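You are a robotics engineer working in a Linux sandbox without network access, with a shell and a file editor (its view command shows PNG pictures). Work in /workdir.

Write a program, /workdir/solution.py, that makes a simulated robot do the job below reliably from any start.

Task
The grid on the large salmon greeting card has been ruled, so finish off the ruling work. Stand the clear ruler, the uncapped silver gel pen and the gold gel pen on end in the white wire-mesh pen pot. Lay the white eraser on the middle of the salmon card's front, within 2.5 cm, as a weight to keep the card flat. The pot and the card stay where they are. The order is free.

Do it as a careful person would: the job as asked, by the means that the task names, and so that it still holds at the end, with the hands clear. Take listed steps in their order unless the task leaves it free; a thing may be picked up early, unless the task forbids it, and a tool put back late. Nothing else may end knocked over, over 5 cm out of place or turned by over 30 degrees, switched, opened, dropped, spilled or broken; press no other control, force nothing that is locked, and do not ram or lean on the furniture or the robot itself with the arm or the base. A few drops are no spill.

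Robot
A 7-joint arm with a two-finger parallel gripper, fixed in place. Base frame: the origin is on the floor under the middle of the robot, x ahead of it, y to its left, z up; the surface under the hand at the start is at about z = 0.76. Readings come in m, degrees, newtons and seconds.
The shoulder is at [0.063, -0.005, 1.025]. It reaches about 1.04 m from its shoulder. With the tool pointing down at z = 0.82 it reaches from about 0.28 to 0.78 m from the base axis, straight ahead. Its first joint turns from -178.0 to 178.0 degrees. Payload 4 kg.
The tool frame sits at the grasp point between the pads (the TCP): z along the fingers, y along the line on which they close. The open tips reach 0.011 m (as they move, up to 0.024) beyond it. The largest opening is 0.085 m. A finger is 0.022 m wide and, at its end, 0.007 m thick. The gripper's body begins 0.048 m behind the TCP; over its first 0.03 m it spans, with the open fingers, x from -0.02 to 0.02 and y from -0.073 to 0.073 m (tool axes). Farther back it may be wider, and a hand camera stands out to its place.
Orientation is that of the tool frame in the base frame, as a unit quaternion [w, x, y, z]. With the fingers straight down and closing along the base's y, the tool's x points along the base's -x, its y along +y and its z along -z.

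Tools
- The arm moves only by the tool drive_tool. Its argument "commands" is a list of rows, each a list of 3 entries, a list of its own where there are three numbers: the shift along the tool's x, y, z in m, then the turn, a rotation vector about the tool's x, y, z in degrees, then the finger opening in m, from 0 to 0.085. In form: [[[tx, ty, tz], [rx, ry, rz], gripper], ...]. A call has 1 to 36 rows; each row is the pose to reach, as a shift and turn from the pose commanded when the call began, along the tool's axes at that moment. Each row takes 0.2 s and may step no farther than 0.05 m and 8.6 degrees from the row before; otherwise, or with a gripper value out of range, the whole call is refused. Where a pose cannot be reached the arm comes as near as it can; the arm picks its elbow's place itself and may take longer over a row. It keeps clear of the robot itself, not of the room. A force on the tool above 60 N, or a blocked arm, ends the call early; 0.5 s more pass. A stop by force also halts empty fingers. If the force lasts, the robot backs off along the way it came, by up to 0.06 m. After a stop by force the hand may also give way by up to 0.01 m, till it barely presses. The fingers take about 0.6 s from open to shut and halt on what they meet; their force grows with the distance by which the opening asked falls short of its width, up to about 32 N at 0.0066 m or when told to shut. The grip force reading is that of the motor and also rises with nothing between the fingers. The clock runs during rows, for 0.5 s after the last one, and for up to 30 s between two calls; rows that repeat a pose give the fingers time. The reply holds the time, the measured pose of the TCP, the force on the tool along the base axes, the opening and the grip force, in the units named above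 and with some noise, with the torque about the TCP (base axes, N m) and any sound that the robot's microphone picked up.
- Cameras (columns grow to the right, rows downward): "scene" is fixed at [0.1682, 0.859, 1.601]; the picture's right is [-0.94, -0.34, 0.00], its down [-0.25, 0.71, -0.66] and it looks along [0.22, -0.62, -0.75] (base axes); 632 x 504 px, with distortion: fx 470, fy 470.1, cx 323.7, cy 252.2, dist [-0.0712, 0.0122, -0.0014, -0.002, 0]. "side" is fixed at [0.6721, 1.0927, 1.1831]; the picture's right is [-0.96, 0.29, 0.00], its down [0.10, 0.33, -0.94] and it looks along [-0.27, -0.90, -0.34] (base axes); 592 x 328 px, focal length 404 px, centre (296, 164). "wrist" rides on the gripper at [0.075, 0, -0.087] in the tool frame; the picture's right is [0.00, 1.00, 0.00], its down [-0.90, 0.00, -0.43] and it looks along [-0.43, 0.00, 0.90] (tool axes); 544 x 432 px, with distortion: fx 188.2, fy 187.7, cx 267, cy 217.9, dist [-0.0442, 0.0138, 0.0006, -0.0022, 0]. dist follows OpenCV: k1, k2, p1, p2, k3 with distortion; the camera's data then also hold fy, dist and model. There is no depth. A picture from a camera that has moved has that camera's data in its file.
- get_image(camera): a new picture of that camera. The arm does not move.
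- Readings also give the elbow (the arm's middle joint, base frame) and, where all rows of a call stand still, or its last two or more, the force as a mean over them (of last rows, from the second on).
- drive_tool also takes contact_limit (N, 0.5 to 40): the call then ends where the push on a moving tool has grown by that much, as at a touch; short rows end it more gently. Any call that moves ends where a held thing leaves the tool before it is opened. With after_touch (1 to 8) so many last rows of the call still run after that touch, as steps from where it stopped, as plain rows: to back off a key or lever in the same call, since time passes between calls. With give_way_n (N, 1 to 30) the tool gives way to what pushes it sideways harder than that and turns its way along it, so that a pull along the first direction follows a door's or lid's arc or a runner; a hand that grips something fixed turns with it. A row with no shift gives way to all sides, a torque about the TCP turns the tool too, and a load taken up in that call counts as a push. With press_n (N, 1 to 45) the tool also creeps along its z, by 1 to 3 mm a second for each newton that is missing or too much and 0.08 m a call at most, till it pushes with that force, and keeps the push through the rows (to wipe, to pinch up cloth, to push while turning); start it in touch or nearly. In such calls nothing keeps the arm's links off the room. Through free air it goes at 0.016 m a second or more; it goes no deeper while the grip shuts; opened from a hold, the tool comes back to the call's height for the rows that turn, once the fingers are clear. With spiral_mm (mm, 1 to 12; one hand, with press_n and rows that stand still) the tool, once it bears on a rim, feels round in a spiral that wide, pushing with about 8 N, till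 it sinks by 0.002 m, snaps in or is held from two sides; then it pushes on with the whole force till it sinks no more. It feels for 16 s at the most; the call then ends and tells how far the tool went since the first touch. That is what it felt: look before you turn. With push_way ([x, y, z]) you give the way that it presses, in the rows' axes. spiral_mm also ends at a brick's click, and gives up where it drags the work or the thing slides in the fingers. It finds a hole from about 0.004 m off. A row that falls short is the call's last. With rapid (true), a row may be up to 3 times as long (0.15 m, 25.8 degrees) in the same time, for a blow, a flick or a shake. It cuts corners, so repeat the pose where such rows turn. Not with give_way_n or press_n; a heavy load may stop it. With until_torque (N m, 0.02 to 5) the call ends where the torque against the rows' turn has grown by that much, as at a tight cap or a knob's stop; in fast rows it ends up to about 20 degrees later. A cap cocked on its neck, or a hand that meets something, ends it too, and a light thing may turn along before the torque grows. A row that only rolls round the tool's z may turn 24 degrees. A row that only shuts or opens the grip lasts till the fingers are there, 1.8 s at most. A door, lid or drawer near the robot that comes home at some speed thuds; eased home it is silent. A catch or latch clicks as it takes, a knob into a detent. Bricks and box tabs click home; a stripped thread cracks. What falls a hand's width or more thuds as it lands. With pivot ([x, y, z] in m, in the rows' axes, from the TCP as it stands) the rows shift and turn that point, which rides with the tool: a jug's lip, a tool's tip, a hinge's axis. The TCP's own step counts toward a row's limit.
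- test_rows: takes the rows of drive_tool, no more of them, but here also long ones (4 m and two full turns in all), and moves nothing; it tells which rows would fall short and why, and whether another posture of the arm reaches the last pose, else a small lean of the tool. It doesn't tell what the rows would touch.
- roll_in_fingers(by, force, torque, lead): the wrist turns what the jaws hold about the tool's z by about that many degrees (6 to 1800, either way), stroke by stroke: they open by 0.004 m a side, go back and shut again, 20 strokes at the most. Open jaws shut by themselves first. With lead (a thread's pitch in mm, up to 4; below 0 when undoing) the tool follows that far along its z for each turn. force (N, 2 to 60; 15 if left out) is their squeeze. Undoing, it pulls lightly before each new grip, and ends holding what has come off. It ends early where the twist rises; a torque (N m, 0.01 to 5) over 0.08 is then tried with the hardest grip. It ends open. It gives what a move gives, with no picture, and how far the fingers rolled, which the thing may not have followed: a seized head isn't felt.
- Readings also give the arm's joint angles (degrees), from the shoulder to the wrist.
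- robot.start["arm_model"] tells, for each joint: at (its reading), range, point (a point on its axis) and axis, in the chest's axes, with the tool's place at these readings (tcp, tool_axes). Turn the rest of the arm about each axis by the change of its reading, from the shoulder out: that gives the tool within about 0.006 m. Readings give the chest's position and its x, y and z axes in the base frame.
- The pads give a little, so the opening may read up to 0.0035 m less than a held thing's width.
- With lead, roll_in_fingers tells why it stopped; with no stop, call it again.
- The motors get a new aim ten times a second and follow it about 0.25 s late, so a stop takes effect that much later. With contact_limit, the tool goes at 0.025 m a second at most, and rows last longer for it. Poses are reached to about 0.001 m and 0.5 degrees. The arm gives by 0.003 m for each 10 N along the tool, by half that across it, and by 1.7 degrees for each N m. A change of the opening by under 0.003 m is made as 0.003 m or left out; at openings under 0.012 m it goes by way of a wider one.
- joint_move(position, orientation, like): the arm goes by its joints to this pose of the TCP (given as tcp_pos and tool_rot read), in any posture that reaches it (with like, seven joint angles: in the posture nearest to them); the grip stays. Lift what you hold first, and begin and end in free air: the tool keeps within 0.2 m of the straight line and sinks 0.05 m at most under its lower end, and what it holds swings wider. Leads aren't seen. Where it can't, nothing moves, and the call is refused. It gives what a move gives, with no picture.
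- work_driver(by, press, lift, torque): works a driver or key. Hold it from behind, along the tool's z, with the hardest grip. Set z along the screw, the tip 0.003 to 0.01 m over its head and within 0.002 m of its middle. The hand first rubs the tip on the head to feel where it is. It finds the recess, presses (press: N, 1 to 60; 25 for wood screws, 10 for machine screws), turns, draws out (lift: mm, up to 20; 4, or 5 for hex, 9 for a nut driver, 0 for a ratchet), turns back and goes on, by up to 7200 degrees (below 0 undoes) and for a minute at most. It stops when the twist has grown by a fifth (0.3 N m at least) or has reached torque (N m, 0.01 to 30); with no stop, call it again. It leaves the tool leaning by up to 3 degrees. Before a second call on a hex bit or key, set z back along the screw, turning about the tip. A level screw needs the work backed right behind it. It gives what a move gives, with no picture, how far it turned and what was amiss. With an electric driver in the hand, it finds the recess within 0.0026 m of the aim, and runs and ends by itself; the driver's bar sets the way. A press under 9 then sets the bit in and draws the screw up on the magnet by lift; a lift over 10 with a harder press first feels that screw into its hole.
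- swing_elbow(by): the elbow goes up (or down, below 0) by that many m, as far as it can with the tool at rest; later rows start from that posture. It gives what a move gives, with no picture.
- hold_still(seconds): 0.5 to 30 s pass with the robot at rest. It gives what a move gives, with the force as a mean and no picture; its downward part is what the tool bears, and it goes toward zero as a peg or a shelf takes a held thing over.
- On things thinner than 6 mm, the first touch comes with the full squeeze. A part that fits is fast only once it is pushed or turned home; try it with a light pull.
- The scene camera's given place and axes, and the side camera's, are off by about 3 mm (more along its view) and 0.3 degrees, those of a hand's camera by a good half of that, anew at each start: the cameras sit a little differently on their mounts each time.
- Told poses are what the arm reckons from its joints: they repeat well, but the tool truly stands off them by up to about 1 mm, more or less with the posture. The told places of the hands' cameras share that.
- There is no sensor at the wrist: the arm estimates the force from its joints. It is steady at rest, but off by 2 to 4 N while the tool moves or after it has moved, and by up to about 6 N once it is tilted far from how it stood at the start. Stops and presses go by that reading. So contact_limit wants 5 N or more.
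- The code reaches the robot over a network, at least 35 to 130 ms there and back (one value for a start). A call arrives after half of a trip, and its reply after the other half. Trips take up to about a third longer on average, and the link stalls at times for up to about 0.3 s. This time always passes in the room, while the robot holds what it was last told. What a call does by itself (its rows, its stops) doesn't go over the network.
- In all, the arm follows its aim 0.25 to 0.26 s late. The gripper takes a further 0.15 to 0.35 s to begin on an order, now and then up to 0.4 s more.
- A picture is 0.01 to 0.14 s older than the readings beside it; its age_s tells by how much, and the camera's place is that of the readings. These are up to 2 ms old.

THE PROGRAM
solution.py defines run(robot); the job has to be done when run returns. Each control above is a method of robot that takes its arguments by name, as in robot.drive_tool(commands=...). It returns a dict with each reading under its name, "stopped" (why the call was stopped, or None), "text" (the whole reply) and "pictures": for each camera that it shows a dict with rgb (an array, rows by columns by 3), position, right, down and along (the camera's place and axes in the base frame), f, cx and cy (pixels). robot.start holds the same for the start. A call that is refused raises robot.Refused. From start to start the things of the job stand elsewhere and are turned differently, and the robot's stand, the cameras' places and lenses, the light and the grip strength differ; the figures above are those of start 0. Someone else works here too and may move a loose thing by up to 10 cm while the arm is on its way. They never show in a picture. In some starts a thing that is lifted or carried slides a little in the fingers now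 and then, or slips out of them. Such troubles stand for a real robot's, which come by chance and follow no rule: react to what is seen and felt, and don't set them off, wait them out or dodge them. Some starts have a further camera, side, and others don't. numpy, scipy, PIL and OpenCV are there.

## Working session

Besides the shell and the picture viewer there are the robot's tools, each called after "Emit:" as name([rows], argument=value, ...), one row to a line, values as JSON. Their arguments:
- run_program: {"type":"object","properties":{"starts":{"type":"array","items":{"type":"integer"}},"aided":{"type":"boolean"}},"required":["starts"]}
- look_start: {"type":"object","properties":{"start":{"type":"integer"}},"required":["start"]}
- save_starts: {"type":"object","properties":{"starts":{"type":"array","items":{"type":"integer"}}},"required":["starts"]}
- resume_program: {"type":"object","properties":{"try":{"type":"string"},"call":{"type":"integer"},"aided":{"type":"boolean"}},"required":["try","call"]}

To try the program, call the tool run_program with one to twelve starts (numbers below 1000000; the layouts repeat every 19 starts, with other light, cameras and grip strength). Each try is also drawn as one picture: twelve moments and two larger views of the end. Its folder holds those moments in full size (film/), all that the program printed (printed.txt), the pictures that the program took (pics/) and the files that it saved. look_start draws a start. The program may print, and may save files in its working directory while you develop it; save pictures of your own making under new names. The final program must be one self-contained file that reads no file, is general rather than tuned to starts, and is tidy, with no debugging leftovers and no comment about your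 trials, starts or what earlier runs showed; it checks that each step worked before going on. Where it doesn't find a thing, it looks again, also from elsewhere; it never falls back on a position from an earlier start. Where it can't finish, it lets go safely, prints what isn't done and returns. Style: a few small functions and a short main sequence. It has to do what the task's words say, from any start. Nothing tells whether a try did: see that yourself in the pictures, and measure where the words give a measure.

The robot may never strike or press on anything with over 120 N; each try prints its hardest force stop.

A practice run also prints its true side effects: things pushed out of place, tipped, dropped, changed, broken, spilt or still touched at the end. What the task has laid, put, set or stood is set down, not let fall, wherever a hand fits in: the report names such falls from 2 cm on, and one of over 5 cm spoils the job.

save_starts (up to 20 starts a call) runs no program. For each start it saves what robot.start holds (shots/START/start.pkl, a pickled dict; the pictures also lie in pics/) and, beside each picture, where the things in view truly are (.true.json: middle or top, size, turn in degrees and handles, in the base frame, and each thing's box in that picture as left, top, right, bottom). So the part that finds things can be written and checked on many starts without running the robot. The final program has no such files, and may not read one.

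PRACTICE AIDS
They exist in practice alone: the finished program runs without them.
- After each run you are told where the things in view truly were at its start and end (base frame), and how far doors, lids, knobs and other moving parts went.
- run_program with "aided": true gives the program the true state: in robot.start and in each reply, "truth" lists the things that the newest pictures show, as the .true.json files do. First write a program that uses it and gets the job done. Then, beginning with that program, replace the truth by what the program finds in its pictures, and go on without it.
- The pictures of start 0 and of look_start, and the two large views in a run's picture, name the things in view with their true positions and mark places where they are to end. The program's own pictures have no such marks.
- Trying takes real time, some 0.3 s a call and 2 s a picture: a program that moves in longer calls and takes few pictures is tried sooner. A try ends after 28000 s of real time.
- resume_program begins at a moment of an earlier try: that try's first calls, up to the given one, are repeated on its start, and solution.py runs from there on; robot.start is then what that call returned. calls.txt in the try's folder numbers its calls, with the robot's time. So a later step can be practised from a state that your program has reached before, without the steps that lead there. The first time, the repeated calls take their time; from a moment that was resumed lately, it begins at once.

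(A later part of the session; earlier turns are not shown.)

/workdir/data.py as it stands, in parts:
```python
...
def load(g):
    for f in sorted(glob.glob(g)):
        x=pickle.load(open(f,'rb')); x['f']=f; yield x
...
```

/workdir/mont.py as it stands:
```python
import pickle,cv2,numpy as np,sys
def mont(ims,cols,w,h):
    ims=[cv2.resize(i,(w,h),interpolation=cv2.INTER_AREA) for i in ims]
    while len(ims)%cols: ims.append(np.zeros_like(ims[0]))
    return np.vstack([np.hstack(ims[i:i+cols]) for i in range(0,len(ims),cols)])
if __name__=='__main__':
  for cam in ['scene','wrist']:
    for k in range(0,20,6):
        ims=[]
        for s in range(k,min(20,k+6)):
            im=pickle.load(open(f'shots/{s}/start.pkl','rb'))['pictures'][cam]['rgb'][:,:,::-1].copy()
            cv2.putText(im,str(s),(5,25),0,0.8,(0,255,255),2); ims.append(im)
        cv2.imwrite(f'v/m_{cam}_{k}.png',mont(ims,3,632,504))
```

```bash
cd /workdir && ls runs/016_start112 | head -150 | tr '\n' ' '; cat pick.py; cat br.py; python br.py runs/016_start112 | sed -n 1,140p
```

```text
calls.txt film film.png h018.pkl h022.pkl h029.pkl h032.pkl h084.pkl h088.pkl h091.pkl log.txt p001_survey-look_down.pkl p002_survey-look_down.pkl p003_survey-look_down.pkl p004_survey-look_down.pkl p005_find-look_down.pkl p006_find-look_down.pkl p007_find-look_down.pkl p008_approach-find_close.pkl p009_approach-find_close.pkl p010_approach-find_close.pkl p011_pick_up-close_on.pkl p012_<module>-lay_eraser.pkl p013_<module>-lay_eraser.pkl p014_find-look_down.pkl p015_approach-find_close.pkl p016_approach-find_close.pkl p017_pick_up-close_on.pkl p018_stand_in_pot-measure_hold.pkl p019_stand_in_pot-measure_hold.pkl p020_stand_in_pot-measure_hold.pkl p021_find-look_down.pkl p022_seat-measure_hold.pkl p023_seat-measure_hold.pkl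 p024_seat-measure_hold.pkl p025_stand_in_pot-look_down.pkl p026_find-look_down.pkl p027_approach-find_close.pkl p028_pick_up-close_on.pkl p029_stand_in_pot-measure_hold.pkl p030_stand_in_pot-measure_hold.pkl p031_stand_in_pot-measure_hold.pkl p032_seat-measure_hold.pkl p033_seat-measure_hold.pkl p034_seat-measure_hold.pkl p035_stand_in_pot-look_down.pkl p036_find-look_down.pkl p037_survey-look_down.pkl p038_survey-look_down.pkl p039_survey-look_down.pkl p040_survey-look_down.pkl p041_find-look_down.pkl p042_find-look_down.pkl p043_approach-find_close.pkl p044_find-look_down.pkl p045_survey-look_down.pkl p046_survey-look_down.pkl p047_survey-look_down.pkl p048_survey-look_down.pkl p049_find-look_down.pkl p050_find-look_down.pkl p051_find-look_down.pkl p052_survey-look_down.pkl p053_survey-look_down.pkl p054_survey-look_down.pkl p055_survey-look_down.pkl p056_find-look_down.pkl p057_find-look_down.pkl p058_find-look_down.pkl p059_survey-look_down.pkl p060_survey-look_down.pkl p061_survey-look_down.pkl p062_survey-look_down.pkl p063_find-look_down.pkl p064_find-look_down.pkl p065_find-look_down.pkl p066_survey-look_down.pkl p067_survey-look_down.pkl p068_survey-look_down.pkl p069_survey-look_down.pkl p070_find-look_down.pkl p071_find-look_down.pkl p072_find-look_down.pkl p073_approach-find_close.pkl p074_find-look_down.pkl p075_survey-look_down.pkl p076_survey-look_down.pkl p077_survey-look_down.pkl p078_survey-look_down.pkl p079_find-look_down.pkl p080_approach-find_close.pkl p081_stand_ruler-look_down.pkl p082_approach-find_close.pkl p083_stand_ruler-close_on.pkl p084_stand_in_pot-measure_hold.pkl p085_stand_in_pot-measure_hold.pkl p086_stand_in_pot-measure_hold.pkl p087_find-look_down.pkl p088_seat-measure_hold.pkl p089_seat-measure_hold.pkl p090_seat-measure_hold.pkl p091_seat-measure_hold.pkl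 p092_seat-measure_hold.pkl p093_seat-measure_hold.pkl p094_stand_in_pot-look_down.pkl pics printed.txt setback050.png setback057.png setback064.png setback071.png solution.py import pickle,cv2,numpy as np,sys,glob
from mont import mont
cols=int(sys.argv[1]); ims=[]
for g in sys.argv[2:]:
    for f in sorted(glob.glob(g)):
        x=pickle.load(open(f,'rb')); im=x['pic']['rgb'][:,:,::-1].copy()
        cv2.putText(im,f[5:-4].replace('_wrist',''),(5,425),0,0.6,(0,255,255),2); ims.append(im)
cv2.imwrite('v/a.png',mont(ims,cols,544,432)); print(len(ims))
import sys,re
# compact view of a run's log
for d in sys.argv[1:]:
    print('==',d)
    for l in open(d+'/log.txt'):
        if l.startswith(' '):
            if 'stopped' in l and 'changed by as much' not in l: print(l.rstrip()[:260])
            continue
        if 'reach 0.3' in l and ' fit' not in l and int(l.split()[1])<=4: continue
        print(l.rstrip())
    print(open(d+'/printed.txt').read())
== runs/016_start112
fit 5 pen pot reach 0.12 0.56 [0.464 0.264] 0 err [-3.  0.]
fit 6 salmon card reach 0.12 0.95 [0.7695 0.2484] 47.35329818725586 err [-1. -2.]
fit 7 eraser reach 0.12 0.68 [0.492 0.478] 90 err [-4.  0.]
find_close 8 eraser 0.37 [0.485 0.487] 87 moved [-7.  9.] err [  2. -26.]
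fit 8 eraser reach 0.12 0.69 [0.486 0.503] 89 err [  3. -10.]
find_close 9 eraser 0.21 [0.496 0.497] 85 moved [10. -6.] err [ 23. -41.]
fit 9 eraser reach 0.12 0.69 [0.472 0.539] 84 err [-1.  1.]
find_close 10 eraser 0.68 [0.472 0.539] 83 moved [0. 0.] err [-1.  1.]
touch pick_up True left 2.7
close_on 11 eraser 0.38 [0.4704 0.5391] -99 moved [-1.  0.] err [-2.  0.]
fit 12 salmon card reach 0.12 0.93 [0.7745 0.2484] 45.0 err [ 4. -2.]
touch lay_eraser True left 12.3
fit 13 salmon card reach 0.12 0.94 [0.772  0.2489] 45.0 err [ 0. -1.]
fit 13 eraser reach 0.1 0.58 [0.7745 0.2484] 20 err [-0.  1.]
fit 14 gold gel pen reach 0.12 0.59 [0.43  0.347] -1 err [ 0. -3.]
find_close 15 gold gel pen 0.57 [0.434 0.35 ] 1 moved [4. 3.] err [4. 0.]
find_close 16 gold gel pen 0.58 [0.434 0.35 ] 0 moved [0. 0.] err [4. 0.]
touch pick_up True left 5.2
close_on 17 gold gel pen 0.56 [0.434  0.3496] 1 moved [ 0. -1.] err [ 4. -0.]
hold 18 gold gel pen 0.59 pivot 1 slide 2 err [10.  0.  4.]
fit 18 pen pot reach 0.12 0.29 [0.464 0.264] 0 err [-3.  0.]
fit 21 pen pot reach 0.12 0.51 [0.466 0.266] 0 err [-1.  2.]
hold 22 gold gel pen 0.50 pivot 1 slide 2 err [10.  1.  3.]
touch seat True left 6.8
fit 25 pen pot reach 0.12 0.68 [0.464 0.264] 0 err [-3.  0.]
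fit 25 gold gel pen reach 0.3 0.40 [0.292 0.317] 264 err [-166.   71.]
fit 26 silver gel pen reach 0.12 0.59 [0.427 0.182] -1 err [-3.  2.]
find_close 27 silver gel pen 0.62 [0.43 0.18] 0 moved [ 3. -2.] err [0. 0.]
touch pick_up True left 4.3
close_on 28 silver gel pen 0.63 [0.43   0.1808] -1 moved [0. 0.] err [-0.  1.]
hold 29 silver gel pen 0.48 pivot 3 slide 2 err [ 2. -0.  3.]
fit 29 pen pot reach 0.12 0.37 [0.464 0.264] 0 err [-3.  0.]
hold 32 silver gel pen 0.42 pivot 3 slide 2 err [ 2. -0.  3.]
touch seat True left 9.0
fit 35 pen pot reach 0.12 0.68 [0.464 0.266] 0 err [-3.  2.]
fit 35 silver gel pen reach 0.3 0.41 [0.369 0.141] 267 err [-100. -131.]
fit 36 clear ruler reach 0.12 0.30 [0.38  0.383] 88 err [101.   5.]
fit 37 clear ruler reach 0.3 0.32 [ 0.255 -0.024] 91 err [ -24. -402.]
fit 38 clear ruler reach 0.3 0.48 [0.276 0.377] 84 err [-3. -1.]
fit 39 clear ruler reach 0.3 0.33 [0.381 0.386] 88 err [102.   8.]
fit 40 clear ruler reach 0.3 0.32 [0.313 0.375] 85 err [34. -3.]
fit 41 clear ruler reach 0.12 0.30 [0.38 0.38] 88 err [101.   2.]
fit 42 clear ruler reach 0.12 0.53 [0.276 0.377] 84 err [-3. -1.]
find_close 43 clear ruler 0.22 [0.278 0.378] 84 moved [2. 1.] err [-1.  0.]
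fit 43 clear ruler reach 0.12 0.32 [0.255 0.392] 90 err [-24.  14.]
fit 44 clear ruler reach 0.12 0.35 [0.276 0.377] 84 err [-3. -1.]
fit 45 clear ruler reach 0.3 0.32 [ 0.255 -0.025] 91 err [ -24. -403.]
fit 46 clear ruler reach 0.3 0.32 [0.254 0.381] 90 err [-25.   3.]
fit 47 clear ruler reach 0.3 0.32 [0.381 0.391] 88 err [102.  13.]
fit 48 clear ruler reach 0.3 0.32 [0.313 0.37 ] 84 err [34. -8.]
fit 49 clear ruler reach 0.12 0.29 [0.381 0.39 ] 88 err [102.  12.]
fit 50 clear ruler reach 0.12 0.43 [0.276 0.377] 84 err [-3. -1.]
SETBACK
fit 51 clear ruler reach 0.12 0.33 [0.255 0.413] 90 err [-24.  35.]
fit 52 clear ruler reach 0.3 0.32 [ 0.255 -0.04 ] 91 err [ -24. -418.]
fit 53 clear ruler reach 0.3 0.35 [0.276 0.378] 84 err [-3.  0.]
fit 54 clear ruler reach 0.3 0.31 [0.381 0.39 ] 88 err [102.  12.]
fit 55 clear ruler reach 0.3 0.31 [0.313 0.369] 85 err [34. -9.]
fit 56 clear ruler reach 0.12 0.36 [0.276 0.378] 84 err [-3.  0.]
fit 57 clear ruler reach 0.12 0.32 [0.254 0.402] 90 err [-25.  24.]
SETBACK
fit 58 clear ruler reach 0.12 0.39 [0.276 0.377] 84 err [-3. -1.]
fit 59 clear ruler reach 0.3 0.32 [ 0.255 -0.026] 91 err [ -24. -404.]
fit 60 clear ruler reach 0.3 0.35 [0.276 0.378] 84 err [-3.  0.]
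fit 61 clear ruler reach 0.3 0.33 [0.381 0.392] 88 err [102.  14.]
fit 62 clear ruler reach 0.3 0.34 [0.313 0.371] 84 err [34. -7.]
fit 63 clear ruler reach 0.12 0.50 [0.275 0.377] 84 err [-4. -1.]
fit 64 clear ruler reach 0.12 0.31 [0.38  0.369] 88 err [101.  -9.]
SETBACK
fit 65 clear ruler reach 0.12 0.30 [0.38  0.383] 88 err [101.   5.]
fit 66 clear ruler reach 0.3 0.32 [ 0.255 -0.027] 91 err [ -24. -405.]
fit 67 clear ruler reach 0.3 0.32 [0.254 0.398] 90 err [-25.  20.]
fit 68 clear ruler reach 0.3 0.38 [0.276 0.377] 84 err [-3. -1.]
fit 69 clear ruler reach 0.3 0.30 [0.351 0.442] 88 err [72. 64.]
fit 70 clear ruler reach 0.12 0.31 [0.254 0.414] 90 err [-25.  36.]
fit 71 clear ruler reach 0.12 0.32 [0.379 0.361] 88 err [100. -17.]
SETBACK
fit 72 clear ruler reach 0.12 0.62 [0.276 0.377] 84 err [-3. -1.]
find_close 73 clear ruler 0.26 [0.278 0.377] 85 moved [2. 0.] err [-1. -1.]
fit 73 clear ruler reach 0.12 0.32 [0.255 0.392] 90 err [-24.  14.]
fit 74 clear ruler reach 0.12 0.31 [0.38  0.384] 88 err [101.   6.]
fit 75 clear ruler reach 0.3 0.33 [ 0.255 -0.027] 91 err [ -24. -405.]
fit 76 clear ruler reach 0.3 0.40 [0.276 0.378] 84 err [-3.  0.]
fit 77 clear ruler reach 0.3 0.32 [0.379 0.359] 88 err [100. -19.]
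fit 78 clear ruler reach 0.3 0.32 [0.351 0.446] 89 err [72. 68.]
fit 79 clear ruler reach 0.12 0.57 [0.276 0.377] 84 err [-3. -1.]
find_close 80 clear ruler 0.71 [0.278 0.377] 85 moved [2. 0.] err [-1. -1.]
touch slide_ruler True left 6.8
fit 81 clear ruler reach 0.12 0.70 [0.276 0.499] 1 err [-3. -1.]
fit 81 table's edge reach 0.12 0.68 [0.237 0.499] 0 err None
find_close 82 clear ruler 0.71 [0.278 0.5  ] 1 moved [2. 1.] err [-1. -0.]
close_on 83 clear ruler 0.66 [0.279  0.4997] -179 moved [1. 0.] err [ 0. -0.]
hold 84 clear ruler 0.50 pivot -1 slide -1 err [ 0.  1. -2.]
fit 84 pen pot reach 0.12 0.27 [0.466 0.264] 0 err [-1.  0.]
fit 87 pen pot reach 0.12 0.44 [0.464 0.264] 0 err [-3.  0.]
hold 88 clear ruler 0.52 pivot 4 slide 0 err [ 1.  0. -1.]
hold 91 clear ruler 0.54 pivot 4 slide 0 err [ 1.  1. -1.]
touch seat True left 12.2
fit 94 pen pot reach 0.12 0.65 [0.464 0.264] 0 err [-3.  0.]
fit 94 clear ruler reach 0.3 0.32 [0.379 0.364] 88 err [-117.  116.]
Setback: the clear ruler was not found.
Setback: the clear ruler was not found.
Setback: the clear ruler was not found.
Setback: the clear ruler was not found.
Done.
t 623.0 pictures 94
```

```bash
cd /workdir && python pick.py 3 'runs/016_start112/p036*' 'runs/016_start112/p042*' 'runs/016_start112/p043*' 'runs/016_start112/p072*' 'runs/016_start112/p073*' 'runs/016_start112/p080*'
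```

```text
6
```

View /workdir/v/a.png

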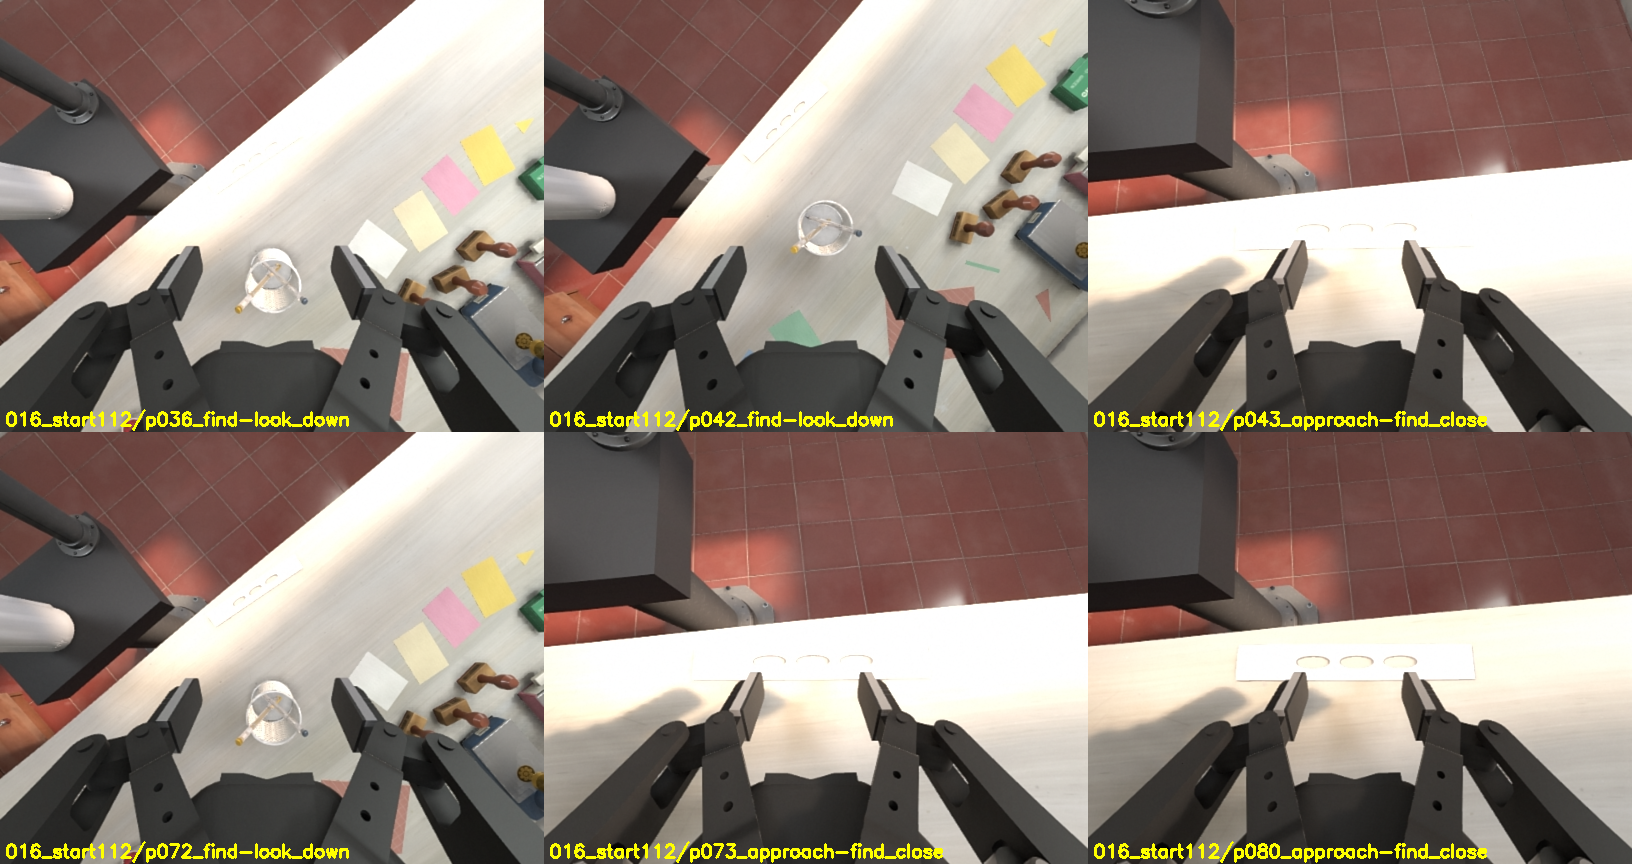

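Emit:
save_starts(starts=[200,201,202,203,204,205,206,207,208,209,210,211,212,213,214,215,216,217,218,219])

```text
shots/200: start.pkl, pics/000_scene.true.json, pics/000_wrist.true.json, pics/000_side.true.json
shots/201: start.pkl, pics/000_scene.true.json, pics/000_wrist.true.json, pics/000_side.true.json
shots/202: start.pkl, pics/000_scene.true.json, pics/000_wrist.true.json, pics/000_side.true.json
shots/203: start.pkl, pics/000_scene.true.json, pics/000_wrist.true.json, pics/000_side.true.json
shots/204: start.pkl, pics/000_scene.true.json, pics/000_wrist.true.json, pics/000_side.true.json
shots/205: start.pkl, pics/000_scene.true.json, pics/000_wrist.true.json, pics/000_side.true.json
shots/206: start.pkl, pics/000_scene.true.json, pics/000_wrist.true.json, pics/000_side.true.json
shots/207: start.pkl, pics/000_scene.true.json, pics/000_wrist.true.json, pics/000_side.true.json
shots/208: start.pkl, pics/000_scene.true.json, pics/000_wrist.true.json, pics/000_side.true.json
shots/209: start.pkl, pics/000_scene.true.json, pics/000_wrist.true.json, pics/000_side.true.json
shots/210: start.pkl, pics/000_scene.true.json, pics/000_wrist.true.json, pics/000_side.true.json
shots/211: start.pkl, pics/000_scene.true.json, pics/000_wrist.true.json, pics/000_side.true.json
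shots/212: start.pkl, pics/000_scene.true.json, pics/000_wrist.true.json, pics/000_side.true.json
shots/213: start.pkl, pics/000_scene.true.json, pics/000_wrist.true.json, pics/000_side.true.json
shots/214: start.pkl, pics/000_scene.true.json, pics/000_wrist.true.json, pics/000_side.true.json
shots/215: start.pkl, pics/000_scene.true.json, pics/000_wrist.true.json, pics/000_side.true.json
shots/216: start.pkl, pics/000_scene.true.json, pics/000_wrist.true.json, pics/000_side.true.json
shots/217: start.pkl, pics/000_scene.true.json, pics/000_wrist.true.json, pics/000_side.true.json
shots/218: start.pkl, pics/000_scene.true.json, pics/000_wrist.true.json, pics/000_side.true.json
shots/219: start.pkl, pics/000_scene.true.json, pics/000_wrist.true.json, pics/000_side.true.json
```

```bash
cd /workdir && cat data.py mont.py; ls shots | tr '\n' ' '; ls shots/200 shots/200/pics; cat shots/200/pics/*wrist*true.json | head -c 1500
```

```text
import pickle,glob,numpy as np
NAMES={'eraser':'eraser','silver':'silver gel pen','gold':'gold gel pen','clear':'clear ruler'}
def load(g):
    for f in sorted(glob.glob(g)):
        x=pickle.load(open(f,'rb')); x['f']=f; yield x
def true(x,name):
    t=x['truth'][name]; c=np.array(t['centre'][:2]); a=t['yaw']+(90 if 'pen' in name else 0)
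    if 'pen' in name: a=(a+90)%180-90
    if name.startswith('gold'): c=c+0.0045*np.array([np.cos(np.radians(a)),np.sin(np.radians(a))])
    return c,a
import os
_C=pickle.load(open('corners.pkl','rb')) if os.path.exists('corners.pkl') else {}
def loadc(g):
    for x in load(g):
        p=x['pic']; p['opening']=x['w']; d=x['f'].rsplit('/',1)[0]
        if d in _C and 'wrist' in x['f']:
            cs=_C[d]; C=x['R'].T@(p['position']-x['p']); s=(cs[1,1]-cs[0,1])/0.0856
            p['position']=x['p']+x['R']@(np.array([0.0086,0,0.011])-(cs.mean(0)-C)/s)
        yield x
import pickle,cv2,numpy as np,sys
def mont(ims,cols,w,h):
    ims=[cv2.resize(i,(w,h),interpolation=cv2.INTER_AREA) for i in ims]
    while len(ims)%cols: ims.append(np.zeros_like(ims[0]))
    return np.vstack([np.hstack(ims[i:i+cols]) for i in range(0,len(ims),cols)])
if __name__=='__main__':
  for cam in ['scene','wrist']:
    for k in range(0,20,6):
        ims=[]
        for s in range(k,min(20,k+6)):
            im=pickle.load(open(f'shots/{s}/start.pkl','rb'))['pictures'][cam]['rgb'][:,:,::-1].copy()
            cv2.putText(im,str(s),(5,25),0,0.8,(0,255,255),2); ims.append(im)
        cv2.imwrite(f'v/m_{cam}_{k}.png',mont(ims,3,632,504))
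0 1 10 11 12 13 14 15 16 17 18 19 2 200 201 202 203 204 205 206 207 208 209 210 211 212 213 214 215 216 217 218 219 3 4 5 6 7 8 9 shots/200:
pics
start.pkl

shots/200/pics:
000_scene.json
000_scene.png
000_scene.true.json
000_side.json
000_side.png
000_side.true.json
000_wrist.json
000_wrist.png
000_wrist.true.json
{"time_s": 0.0, "things": [{"name": "clear ruler", "centre": [0.373, 0.34, 0.761], "size": [0.21, 0.032, 0.002], "yaw": -4.0, "tilt": 0, "foot_top_z": [0.76, 0.762], "box": [251, 156, 270, 243]}, {"name": "pen pot", "centre": [0.312, 0.088, 0.809], "size": [0.08, 0.08, 0.098], "yaw": -152.0, "tilt": 0, "foot_top_z": [0.76, 0.858], "box": [85, 159, 162, 214]}, {"name": "silver gel pen", "centre": [0.38, 0.23, 0.764], "size": [0.01, 0.008, 0.141], "yaw": -90.0, "tilt": 90, "foot_top_z": [0.76, 0.768], "box": [205, 177, 216, 234]}, {"name": "gold gel pen", "centre": [0.38, 0.4, 0.765], "size": [0.01, 0.008, 0.141], "yaw": -90.0, "tilt": 91, "foot_top_z": [0.76, 0.771], "box": [283, 177, 289, 235]}, {"name": "eraser", "centre": [0.436, 0.532, 0.766], "size": [0.062, 0.022, 0.012], "yaw": -90.0, "tilt": 0, "foot_top_z": [0.76, 0.772], "box": [325, 225, 353, 235]}, {"name": "card front", "top": [0.721, 0.3, 0.767], "size": [0.11, 0.11], "yaw": -90.0}, {"name": "gold pen cap", "centre": [0.433, 0.399, 0.766], "size": [0.014, 0.012, 0.046], "yaw": -90.0, "tilt": 91, "foot_top_z": [0.76, 0.773], "box": [281, 219, 287, 238]}, {"name": "white note card", "centre": [0.525, 0.5, 0.76], "size": [0.074, 0.105, 0.0], "yaw": -76.0, "tilt": 0, "foot_top_z": [0.76, 0.76], "box": [303, 239, 334, 275]}]}
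```

Emit:
save_starts(starts=[220,221,222,223,224,225,226,227,228,229,230,231,232,233,234,235,236,237,238,239])

```text
shots/220: start.pkl, pics/000_scene.true.json, pics/000_wrist.true.json, pics/000_side.true.json
shots/221: start.pkl, pics/000_scene.true.json, pics/000_wrist.true.json, pics/000_side.true.json
shots/222: start.pkl, pics/000_scene.true.json, pics/000_wrist.true.json, pics/000_side.true.json
shots/223: start.pkl, pics/000_scene.true.json, pics/000_wrist.true.json, pics/000_side.true.json
shots/224: start.pkl, pics/000_scene.true.json, pics/000_wrist.true.json, pics/000_side.true.json
shots/225: start.pkl, pics/000_scene.true.json, pics/000_wrist.true.json, pics/000_side.true.json
shots/226: start.pkl, pics/000_scene.true.json, pics/000_wrist.true.json, pics/000_side.true.json
shots/227: start.pkl, pics/000_scene.true.json, pics/000_wrist.true.json, pics/000_side.true.json
shots/228: start.pkl, pics/000_scene.true.json, pics/000_wrist.true.json, pics/000_side.true.json
shots/229: start.pkl, pics/000_scene.true.json, pics/000_wrist.true.json, pics/000_side.true.json
shots/230: start.pkl, pics/000_scene.true.json, pics/000_wrist.true.json, pics/000_side.true.json
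shots/231: start.pkl, pics/000_scene.true.json, pics/000_wrist.true.json, pics/000_side.true.json
shots/232: start.pkl, pics/000_scene.true.json, pics/000_wrist.true.json, pics/000_side.true.json
shots/233: start.pkl, pics/000_scene.true.json, pics/000_wrist.true.json, pics/000_side.true.json
shots/234: start.pkl, pics/000_scene.true.json, pics/000_wrist.true.json, pics/000_side.true.json
shots/235: start.pkl, pics/000_scene.true.json, pics/000_wrist.true.json, pics/000_side.true.json
shots/236: start.pkl, pics/000_scene.true.json, pics/000_wrist.true.json, pics/000_side.true.json
shots/237: start.pkl, pics/000_scene.true.json, pics/000_wrist.true.json, pics/000_side.true.json
shots/238: start.pkl, pics/000_scene.true.json, pics/000_wrist.true.json, pics/000_side.true.json
shots/239: start.pkl, pics/000_scene.true.json, pics/000_wrist.true.json, pics/000_side.true.json
```

Emit:
save_starts(starts=[240,241,242,243,244,245,246,247,248,249,250,251,252,253,254,255,256,257,258,259])

```text
shots/240: start.pkl, pics/000_scene.true.json, pics/000_wrist.true.json, pics/000_side.true.json
shots/241: start.pkl, pics/000_scene.true.json, pics/000_wrist.true.json, pics/000_side.true.json
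shots/242: start.pkl, pics/000_scene.true.json, pics/000_wrist.true.json, pics/000_side.true.json
shots/243: start.pkl, pics/000_scene.true.json, pics/000_wrist.true.json, pics/000_side.true.json
shots/244: start.pkl, pics/000_scene.true.json, pics/000_wrist.true.json, pics/000_side.true.json
shots/245: start.pkl, pics/000_scene.true.json, pics/000_wrist.true.json, pics/000_side.true.json
shots/246: start.pkl, pics/000_scene.true.json, pics/000_wrist.true.json, pics/000_side.true.json
shots/247: start.pkl, pics/000_scene.true.json, pics/000_wrist.true.json, pics/000_side.true.json
shots/248: start.pkl, pics/000_scene.true.json, pics/000_wrist.true.json, pics/000_side.true.json
shots/249: start.pkl, pics/000_scene.true.json, pics/000_wrist.true.json, pics/000_side.true.json
shots/250: start.pkl, pics/000_scene.true.json, pics/000_wrist.true.json, pics/000_side.true.json
shots/251: start.pkl, pics/000_scene.true.json, pics/000_wrist.true.json, pics/000_side.true.json
shots/252: start.pkl, pics/000_scene.true.json, pics/000_wrist.true.json, pics/000_side.true.json
shots/253: start.pkl, pics/000_scene.true.json, pics/000_wrist.true.json, pics/000_side.true.json
shots/254: start.pkl, pics/000_scene.true.json, pics/000_wrist.true.json, pics/000_side.true.json
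shots/255: start.pkl, pics/000_scene.true.json, pics/000_wrist.true.json, pics/000_side.true.json
shots/256: start.pkl, pics/000_scene.true.json, pics/000_wrist.true.json, pics/000_side.true.json
shots/257: start.pkl, pics/000_scene.true.json, pics/000_wrist.true.json, pics/000_side.true.json
shots/258: start.pkl, pics/000_scene.true.json, pics/000_wrist.true.json, pics/000_side.true.json
shots/259: start.pkl, pics/000_scene.true.json, pics/000_wrist.true.json, pics/000_side.true.json
```

```bash
cd /workdir && cat > sun.py <<'E'
import pickle,cv2,numpy as np,glob,sys
from mont import mont
rows=[]
for f in glob.glob('shots/*/start.pkl'):
    s=int(f.split('/')[1]); im=pickle.load(open(f,'rb'))['pictures']['wrist']['rgb']
    top=im[:330]; rows.append(((top.min(2)>=250).mean(),(top.max(2)>=253).mean(),s,im))
rows.sort(key=lambda r:-r[1])
print([(s,round(a,2),round(b,2)) for a,b,s,_ in rows[:30]], len(rows))
ims=[]
for a,b,s,im in rows[:12]:
    im=im[:,:,::-1].copy(); cv2.putText(im,str(s),(5,420),0,1,(0,255,255),2); ims.append(im)
cv2.imwrite('v/a.png',mont(ims,4,435,345))
E
python sun.py
```

```text
[(221, np.float64(0.09), np.float64(0.18)), (200, np.float64(0.0), np.float64(0.16)), (209, np.float64(0.1), np.float64(0.15)), (19, np.float64(0.08), np.float64(0.11)), (13, np.float64(0.07), np.float64(0.11)), (7, np.float64(0.09), np.float64(0.1)), (16, np.float64(0.02), np.float64(0.07)), (234, np.float64(0.06), np.float64(0.06)), (18, np.float64(0.03), np.float64(0.06)), (233, np.float64(0.02), np.float64(0.05)), (246, np.float64(0.01), np.float64(0.03)), (242, np.float64(0.01), np.float64(0.03)), (248, np.float64(0.0), np.float64(0.03)), (216, np.float64(0.0), np.float64(0.03)), (223, np.float64(0.01), np.float64(0.02)), (255, np.float64(0.01), np.float64(0.02)), (6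, np.float64(0.0), np.float64(0.02)), (238, np.float64(0.0), np.float64(0.02)), (14, np.float64(0.01), np.float64(0.01)), (251, np.float64(0.01), np.float64(0.01)), (225, np.float64(0.0), np.float64(0.01)), (229, np.float64(0.01), np.float64(0.01)), (237, np.float64(0.0), np.float64(0.01)), (220, np.float64(0.0), np.float64(0.01)), (245, np.float64(0.0), np.float64(0.0)), (4, np.float64(0.0), np.float64(0.0)), (247, np.float64(0.0), np.float64(0.0)), (203, np.float64(0.0), np.float64(0.0)), (235, np.float64(0.0), np.float64(0.0)), (207, np.float64(0.0), np.float64(0.0))] 80
```

View /workdir/v/a.png

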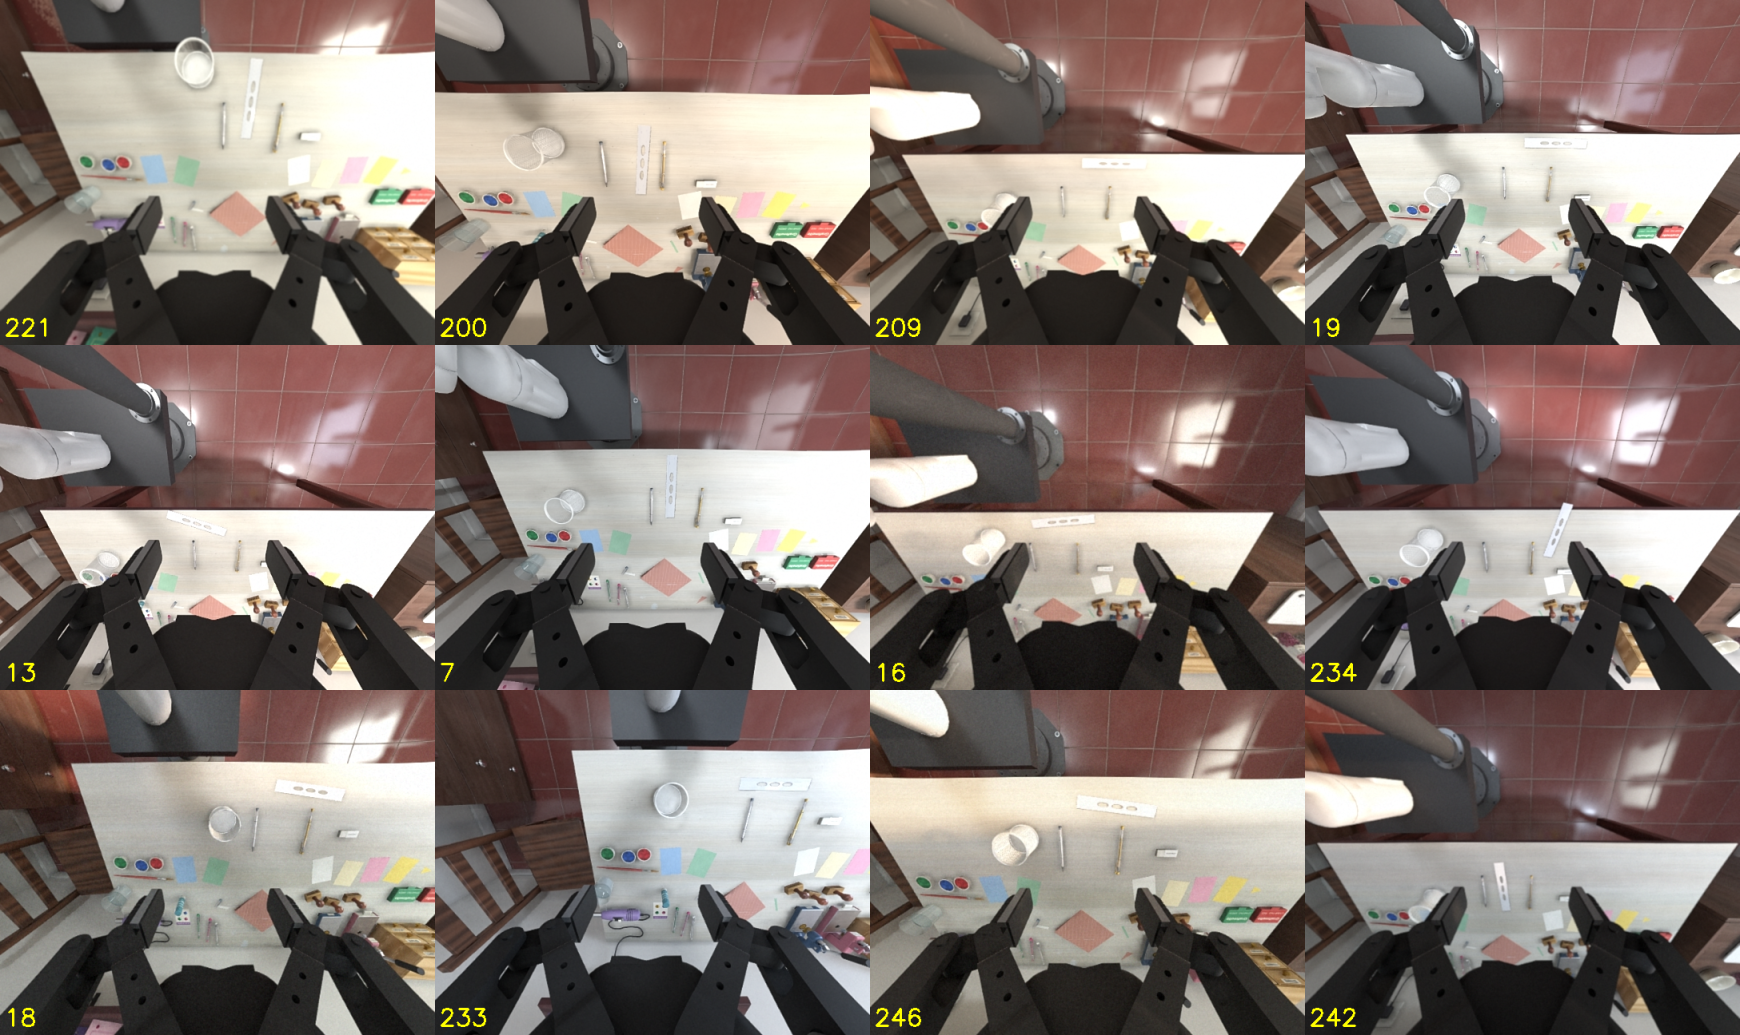

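Emit:
run_program(starts=[221,200,209,19,13,16,234], aided=true)

```text
start 221: the program ran to its end; ended at 494 s after 263 calls; force stops 0; side effects: none; picture: runs/020_start221/film.png
truly, at the start (base frame, m): clear ruler middle [0.308, 0.357, 0.761], turned -3.0 degrees; pen pot middle [0.232, 0.209, 0.809], turned 16.0 degrees; silver gel pen middle [0.38, 0.28, 0.764], turned -90.0 degrees; gold gel pen middle [0.38, 0.45, 0.765], turned -90.0 degrees; eraser middle [0.403, 0.552, 0.766], turned -90.0 degrees; card front top [0.721, 0.35, 0.767], turned -90.0 degrees; green note card middle [0.53, 0.155, 0.76], turned -107.0 degrees; gold pen cap middle [0.433, 0.449, 0.766], turned -90.0 degrees
truly, at the end (base frame, m): clear ruler middle [0.256, 0.187, 0.868], turned 137.0 degrees; pen pot middle [0.232, 0.209, 0.809], turned 16.0 degrees; silver gel pen middle [0.214, 0.191, 0.833], turned -107.0 degrees; gold gel pen middle [0.239, 0.217, 0.828], turned 71.0 degrees; eraser middle [0.723, 0.349, 0.767], turned -153.0 degrees; card front top [0.722, 0.35, 0.761], turned -90.0 degrees; green note card middle [0.53, 0.155, 0.76], turned -107.0 degrees; gold pen cap middle [0.213, 0.207, 0.785], turned 75.0 degrees; blue note card middle [0.522, 0.045, 0.76], turned -85.0 degrees; glue stick cap middle [0.645, 0.025, 0.835], turned -90.0 degrees; red paint pan middle [0.49, -0.05, 0.766], turned -90.0 degrees; glue stick middle [0.645, 0.025, 0.801], turned -90.0 degrees; grey pen cap middle [0.671, 0.166, 0.765], turned 60.0 degrees; white card offcut middle [0.695, 0.185, 0.76], turned -15.0 degrees; blue paint pan middle [0.498, -0.103, 0.766], turned -90.0 degrees; art brush middle [0.55, -0.11, 0.765], turned 86.0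 degrees
truly, parts that move: heat tool switch slides from 0 (shut) to 13 (open) mm: 0 at the start, 0 to 0 on the way, 0 at the end; card cover turns from 0 (shut) to 178 (open) degrees: 4.9 at the start, -0 to 4.9 on the way, 0.4 at the end; embossing press lever turns from 0 (shut) to 50 (open) degrees: -0 at the start, -0 to -0 on the way, -0 at the end
Setback: the move was stopped in row 6: the held thing left the tool; the commanded pose is now the measured one.
Setback: the gold gel pen could not be made out in the fingers.
Setback: the move was stopped in row 7: the held thing left the tool; the commanded pose is now the measured one.
Done.
t 493.9 pictures 69

start 200: the program ran to its end; ended at 404 s after 207 calls; force stops 0; side effects: none; picture: runs/020_start200/film.png
truly, at the start (base frame, m): clear ruler middle [0.373, 0.34, 0.761], turned -4.0 degrees; pen pot middle [0.312, 0.088, 0.809], turned -152.0 degrees; silver gel pen middle [0.38, 0.23, 0.764], turned -90.0 degrees; gold gel pen middle [0.38, 0.4, 0.765], turned -90.0 degrees; eraser middle [0.436, 0.532, 0.766], turned -90.0 degrees; card front top [0.721, 0.3, 0.767], turned -90.0 degrees; gold pen cap middle [0.433, 0.399, 0.766], turned -90.0 degrees; white note card middle [0.525, 0.5, 0.76], turned -76.0 degrees
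truly, at the end (base frame, m): clear ruler middle [0.332, 0.062, 0.868], turned 127.0 degrees; pen pot middle [0.312, 0.088, 0.809], turned -152.0 degrees; silver gel pen middle [0.293, 0.079, 0.831], turned -111.0 degrees; gold gel pen middle [0.305, 0.112, 0.833], turned -148.0 degrees; eraser middle [0.725, 0.298, 0.767], turned -156.0 degrees; card front top [0.722, 0.3, 0.761], turned -90.0 degrees; gold pen cap middle [0.31, 0.124, 0.882], turned -151.0 degrees; glue stick cap middle [0.645, -0.025, 0.835], turned -90.0 degrees; red paint pan middle [0.49, -0.1, 0.766], turned -90.0 degrees; blue note card middle [0.522, -0.005, 0.76], turned -85.0 degrees; blue paint pan middle [0.498, -0.153, 0.766], turned -90.0 degrees; glue stick middle [0.645, -0.025, 0.801], turned -90.0 degrees; green note card middle [0.53, 0.105, 0.76], turned -107.0 degrees; art brush middle [0.55, -0.16, 0.765], turned 86.0 degrees; green paint pan middle [0.487, -0.225, 0.766], turned -90.0 degrees; brush water cup middle [0.61, -0.248, 0.803], turned -90.0 degrees
truly, parts that move: heat tool switch slides from 0 (shut) to 13 (open) mm: 0 at the start, 0 to 0 on the way, 0 at the end; card cover turns from 0 (shut) to 178 (open) degrees: 4.9 at the start, -0 to 4.9 on the way, 0.4 at the end; embossing press lever turns from 0 (shut) to 50 (open) degrees: -0 at the start, -0 to -0 on the way, -0 at the end
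Setback: the move was stopped in row 8: the held thing left the tool; the commanded pose is now the measured one.
Setback: the move was stopped in row 6: the held thing left the tool; the commanded pose is now the measured one.
Done.
t 403.8 pictures 56

start 209: the program ran to its end; ended at 314 s after 158 calls; force stops 0; side effects: none; picture: runs/020_start209/film.png
truly, at the start (base frame, m): clear ruler middle [0.223, 0.459, 0.761], turned -91.0 degrees; pen pot middle [0.374, 0.073, 0.809], turned 32.0 degrees; silver gel pen middle [0.38, 0.28, 0.764], turned -90.0 degrees; gold gel pen middle [0.38, 0.45, 0.765], turned -90.0 degrees; eraser middle [0.438, 0.584, 0.766], turned -90.0 degrees; card front top [0.721, 0.35, 0.767], turned -90.0 degrees
truly, at the end (base frame, m): clear ruler middle [0.389, 0.045, 0.859], turned -60.0 degrees; pen pot middle [0.374, 0.073, 0.809], turned 32.0 degrees; silver gel pen middle [0.374, 0.063, 0.826], turned -78.0 degrees; gold gel pen middle [0.38, 0.082, 0.826], turned -139.0 degrees; eraser middle [0.724, 0.347, 0.767], turned -153.0 degrees; card front top [0.722, 0.35, 0.761], turned -90.0 degrees; gold pen cap middle [0.407, 0.085, 0.869], turned -137.0 degrees; red paint pan middle [0.49, -0.05, 0.766], turned -90.0 degrees; blue paint pan middle [0.498, -0.103, 0.766], turned -90.0 degrees; glue stick cap middle [0.645, 0.025, 0.835], turned -90.0 degrees; art brush middle [0.55, -0.11, 0.765], turned 86.0 degrees; green paint pan middle [0.487, -0.175, 0.766], turned -90.0 degrees; blue note card middle [0.522, 0.045, 0.76], turned -85.0 degrees; brush water cup middle [0.61, -0.198, 0.803], turned -90.0 degrees; glue stick middle [0.645, 0.025, 0.801], turned -90.0 degrees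; green note card middle [0.53, 0.155, 0.76], turned -107.0 degrees
truly, parts that move: heat tool switch slides from 0 (shut) to 13 (open) mm: 0 at the start, 0 to 0 on the way, 0 at the end; card cover turns from 0 (shut) to 178 (open) degrees: 4.9 at the start, -0 to 4.9 on the way, 0.4 at the end; embossing press lever turns from 0 (shut) to 50 (open) degrees: -0 at the start, -0 to -0 on the way, -0 at the end
Done.
t 314.0 pictures 43

start 19: the program ran to its end; ended at 317 s after 158 calls; force stops 0; side effects: none; picture: runs/020_start19/film.png
truly, at the start (base frame, m): clear ruler middle [0.223, 0.459, 0.761], turned -91.0 degrees; pen pot middle [0.374, 0.073, 0.809], turned 32.0 degrees; silver gel pen middle [0.38, 0.28, 0.764], turned -90.0 degrees; gold gel pen middle [0.38, 0.45, 0.765], turned -90.0 degrees; eraser middle [0.438, 0.584, 0.766], turned -90.0 degrees; card front top [0.721, 0.35, 0.767], turned -90.0 degrees
truly, at the end (base frame, m): clear ruler middle [0.389, 0.047, 0.856], turned -60.0 degrees; pen pot middle [0.374, 0.073, 0.809], turned 32.0 degrees; silver gel pen middle [0.362, 0.07, 0.826], turned -79.0 degrees; gold gel pen middle [0.36, 0.098, 0.833], turned -153.0 degrees; eraser middle [0.724, 0.348, 0.767], turned -152.0 degrees; card front top [0.722, 0.35, 0.761], turned -90.0 degrees; gold pen cap middle [0.37, 0.107, 0.882], turned -154.0 degrees; red paint pan middle [0.49, -0.05, 0.766], turned -90.0 degrees; blue paint pan middle [0.498, -0.103, 0.766], turned -90.0 degrees; glue stick cap middle [0.645, 0.025, 0.835], turned -90.0 degrees; art brush middle [0.55, -0.11, 0.765], turned 86.0 degrees; green paint pan middle [0.487, -0.175, 0.766], turned -90.0 degrees; blue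 note card middle [0.522, 0.045, 0.76], turned -85.0 degrees; brush water cup middle [0.61, -0.198, 0.803], turned -90.0 degrees; glue stick middle [0.645, 0.025, 0.801], turned -90.0 degrees; green note card middle [0.53, 0.155, 0.76], turned -107.0 degrees
truly, parts that move: heat tool switch slides from 0 (shut) to 13 (open) mm: 0 at the start, 0 to 0 on the way, 0 at the end; card cover turns from 0 (shut) to 178 (open) degrees: 4.9 at the start, -0 to 4.9 on the way, 0.3 at the end; embossing press lever turns from 0 (shut) to 50 (open) degrees: -0 at the start, -0 to -0 on the way, -0 at the end
Done.
t 317.3 pictures 43

start 13: the program ran to its end; ended at 356 s after 176 calls; force stops 0; side effects: none; picture: runs/020_start13/film.png
truly, at the start (base frame, m): clear ruler middle [0.291, 0.297, 0.761], turned 70.0 degrees; pen pot middle [0.452, -0.06, 0.809], turned -178.0 degrees; silver gel pen middle [0.43, 0.28, 0.764], turned -90.0 degrees; gold gel pen middle [0.43, 0.45, 0.765], turned -90.0 degrees; eraser middle [0.466, 0.571, 0.766], turned -90.0 degrees; card front top [0.771, 0.35, 0.767], turned -90.0 degrees
truly, at the end (base frame, m): clear ruler middle [0.462, -0.092, 0.865], turned 108.0 degrees; pen pot middle [0.452, -0.06, 0.809], turned -178.0 degrees; silver gel pen middle [0.432, -0.064, 0.831], turned -132.0 degrees; gold gel pen middle [0.46, -0.052, 0.826], turned -150.0 degrees; eraser middle [0.775, 0.348, 0.767], turned -154.0 degrees; card front top [0.771, 0.35, 0.761], turned -90.0 degrees; gold pen cap middle [0.486, -0.055, 0.869], turned -142.0 degrees; green paint pan middle [0.537, -0.175, 0.766], turned -90.0 degrees; blue paint pan middle [0.548, -0.103, 0.766], turned -90.0 degrees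; red paint pan middle [0.54, -0.05, 0.766], turned -90.0 degrees; brush water cup middle [0.66, -0.198, 0.803], turned -90.0 degrees; art brush middle [0.6, -0.11, 0.765], turned 86.0 degrees; glue stick cap middle [0.695, 0.025, 0.835], turned -90.0 degrees; blue note card middle [0.572, 0.045, 0.76], turned -85.0 degrees; glue stick middle [0.695, 0.025, 0.801], turned -90.0 degrees; heat tool switch middle [0.801, -0.148, 0.813], slid to 0.0 (shut 0.0, open 0.013)
truly, parts that move: heat tool switch slides from 0 (shut) to 13 (open) mm: 0 at the start, 0 to 0 on the way, 0 at the end; card cover turns from 0 (shut) to 178 (open) degrees: 4.9 at the start, -0 to 4.9 on the way, 0.4 at the end; embossing press lever turns from 0 (shut) to 50 (open) degrees: -0 at the start, -0 to -0 on the way, -0 at the end
Setback: the move was stopped in row 7: the held thing left the tool; the commanded pose is now the measured one.
Done.
t 355.9 pictures 47

start 16: the program ran to its end; ended at 326 s after 158 calls; force stops 0; side effects: none; picture: runs/020_start16/film.png
truly, at the start (base frame, m): clear ruler middle [0.223, 0.303, 0.761], turned -85.0 degrees; pen pot middle [0.29, 0.05, 0.809], turned -143.0 degrees; silver gel pen middle [0.38, 0.18, 0.764], turned -90.0 degrees; gold gel pen middle [0.38, 0.35, 0.765], turned -90.0 degrees; eraser middle [0.425, 0.455, 0.766], turned -90.0 degrees; card front top [0.721, 0.251, 0.767], turned -90.0 degrees
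truly, at the end (base frame, m): clear ruler middle [0.307, 0.021, 0.868], turned -59.0 degrees; pen pot middle [0.291, 0.049, 0.809], turned -143.0 degrees; silver gel pen middle [0.273, 0.043, 0.83], turned -126.0 degrees; gold gel pen middle [0.299, 0.057, 0.825], turned -141.0 degrees; eraser middle [0.725, 0.25, 0.767], turned -160.0 degrees; card front top [0.722, 0.25, 0.761], turned -90.0 degrees; gold pen cap middle [0.326, 0.054, 0.868], turned -134.0 degrees; glue stick cap middle [0.645, -0.075, 0.835], turned -90.0 degrees; red paint pan middle [0.49, -0.15, 0.766], turned -90.0 degrees; blue note card middle [0.522, -0.055, 0.76], turned -85.0 degrees; blue paint pan middle [0.498, -0.203, 0.766], turned -90.0 degrees; glue stick middle [0.645, -0.075, 0.801], turned -90.0 degrees; green note card middle [0.53, 0.055, 0.76], turned -107.0 degrees; art brush middle [0.55, -0.21, 0.765], turned 86.0 degrees; green paint pan middle [0.487, -0.275, 0.766], turned -90.0 degrees; brush water cup middle [0.61, -0.298, 0.803], turned -90.0 degrees
truly, parts that move: heat tool switch slides from 0 (shut) to 13 (open) mm: 0 at the start, 0 to 0 on the way, 0 at the end; card cover turns from 0 (shut) to 178 (open) degrees: 4.9 at the start, -0 to 4.9 on the way, 0.4 at the end; embossing press lever turns from 0 (shut) to 50 (open) degrees: -0 at the start, -0 to -0 on the way, -0 at the end
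Done.
t 325.9 pictures 43

start 234: the program ran to its end; ended at 345 s after 177 calls; force stops 0; side effects: none; picture: runs/020_start234/film.png
truly, at the start (base frame, m): clear ruler middle [0.322, 0.48, 0.761], turned -13.0 degrees; pen pot middle [0.344, 0.051, 0.809], turned -33.0 degrees; silver gel pen middle [0.43, 0.23, 0.764], turned -90.0 degrees; gold gel pen middle [0.43, 0.4, 0.765], turned -90.0 degrees; eraser middle [0.49, 0.528, 0.766], turned -90.0 degrees; card front top [0.771, 0.3, 0.767], turned -90.0 degrees
truly, at the end (base frame, m): clear ruler middle [0.357, 0.02, 0.868], turned 115.0 degrees; pen pot middle [0.344, 0.051, 0.809], turned -33.0 degrees; silver gel pen middle [0.331, 0.037, 0.831], turned -161.0 degrees; gold gel pen middle [0.34, 0.077, 0.833], turned -152.0 degrees; eraser middle [0.773, 0.299, 0.767], turned -158.0 degrees; card front top [0.772, 0.3, 0.761], turned -90.0 degrees; gold pen cap middle [0.35, 0.088, 0.882], turned -151.0 degrees; red paint pan middle [0.54, -0.1, 0.766], turned -90.0 degrees; blue paint pan middle [0.548, -0.153, 0.766], turned -90.0 degrees; blue note card middle [0.572, -0.005, 0.76], turned -85.0 degrees; green paint pan middle [0.537, -0.225, 0.766], turned -90.0 degrees; glue stick cap middle [0.695, -0.025, 0.835], turned -90.0 degrees; art brush middle [0.6, -0.16, 0.765], turned 86.0 degrees; glue stick middle [0.695, -0.025, 0.801], turned -90.0 degrees; green note card middle [0.58, 0.105, 0.76], turned -107.0 degrees; brush water cup middle [0.66, -0.248, 0.803], turned -90.0 degrees
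truly, parts that move: heat tool switch slides from 0 (shut) to 13 (open) mm: 0 at the start, 0 to 0 on the way, 0 at the end; card cover turns from 0 (shut) to 178 (open) degrees: 4.9 at the start, -0 to 4.9 on the way, 0.4 at the end; embossing press lever turns from 0 (shut) to 50 (open) degrees: -0 at the start, -0 to -0 on the way, -0 at the end
Setback: the move was stopped in row 5: the held thing left the tool; the commanded pose is now the measured one.
Done.
t 344.4 pictures 47
```

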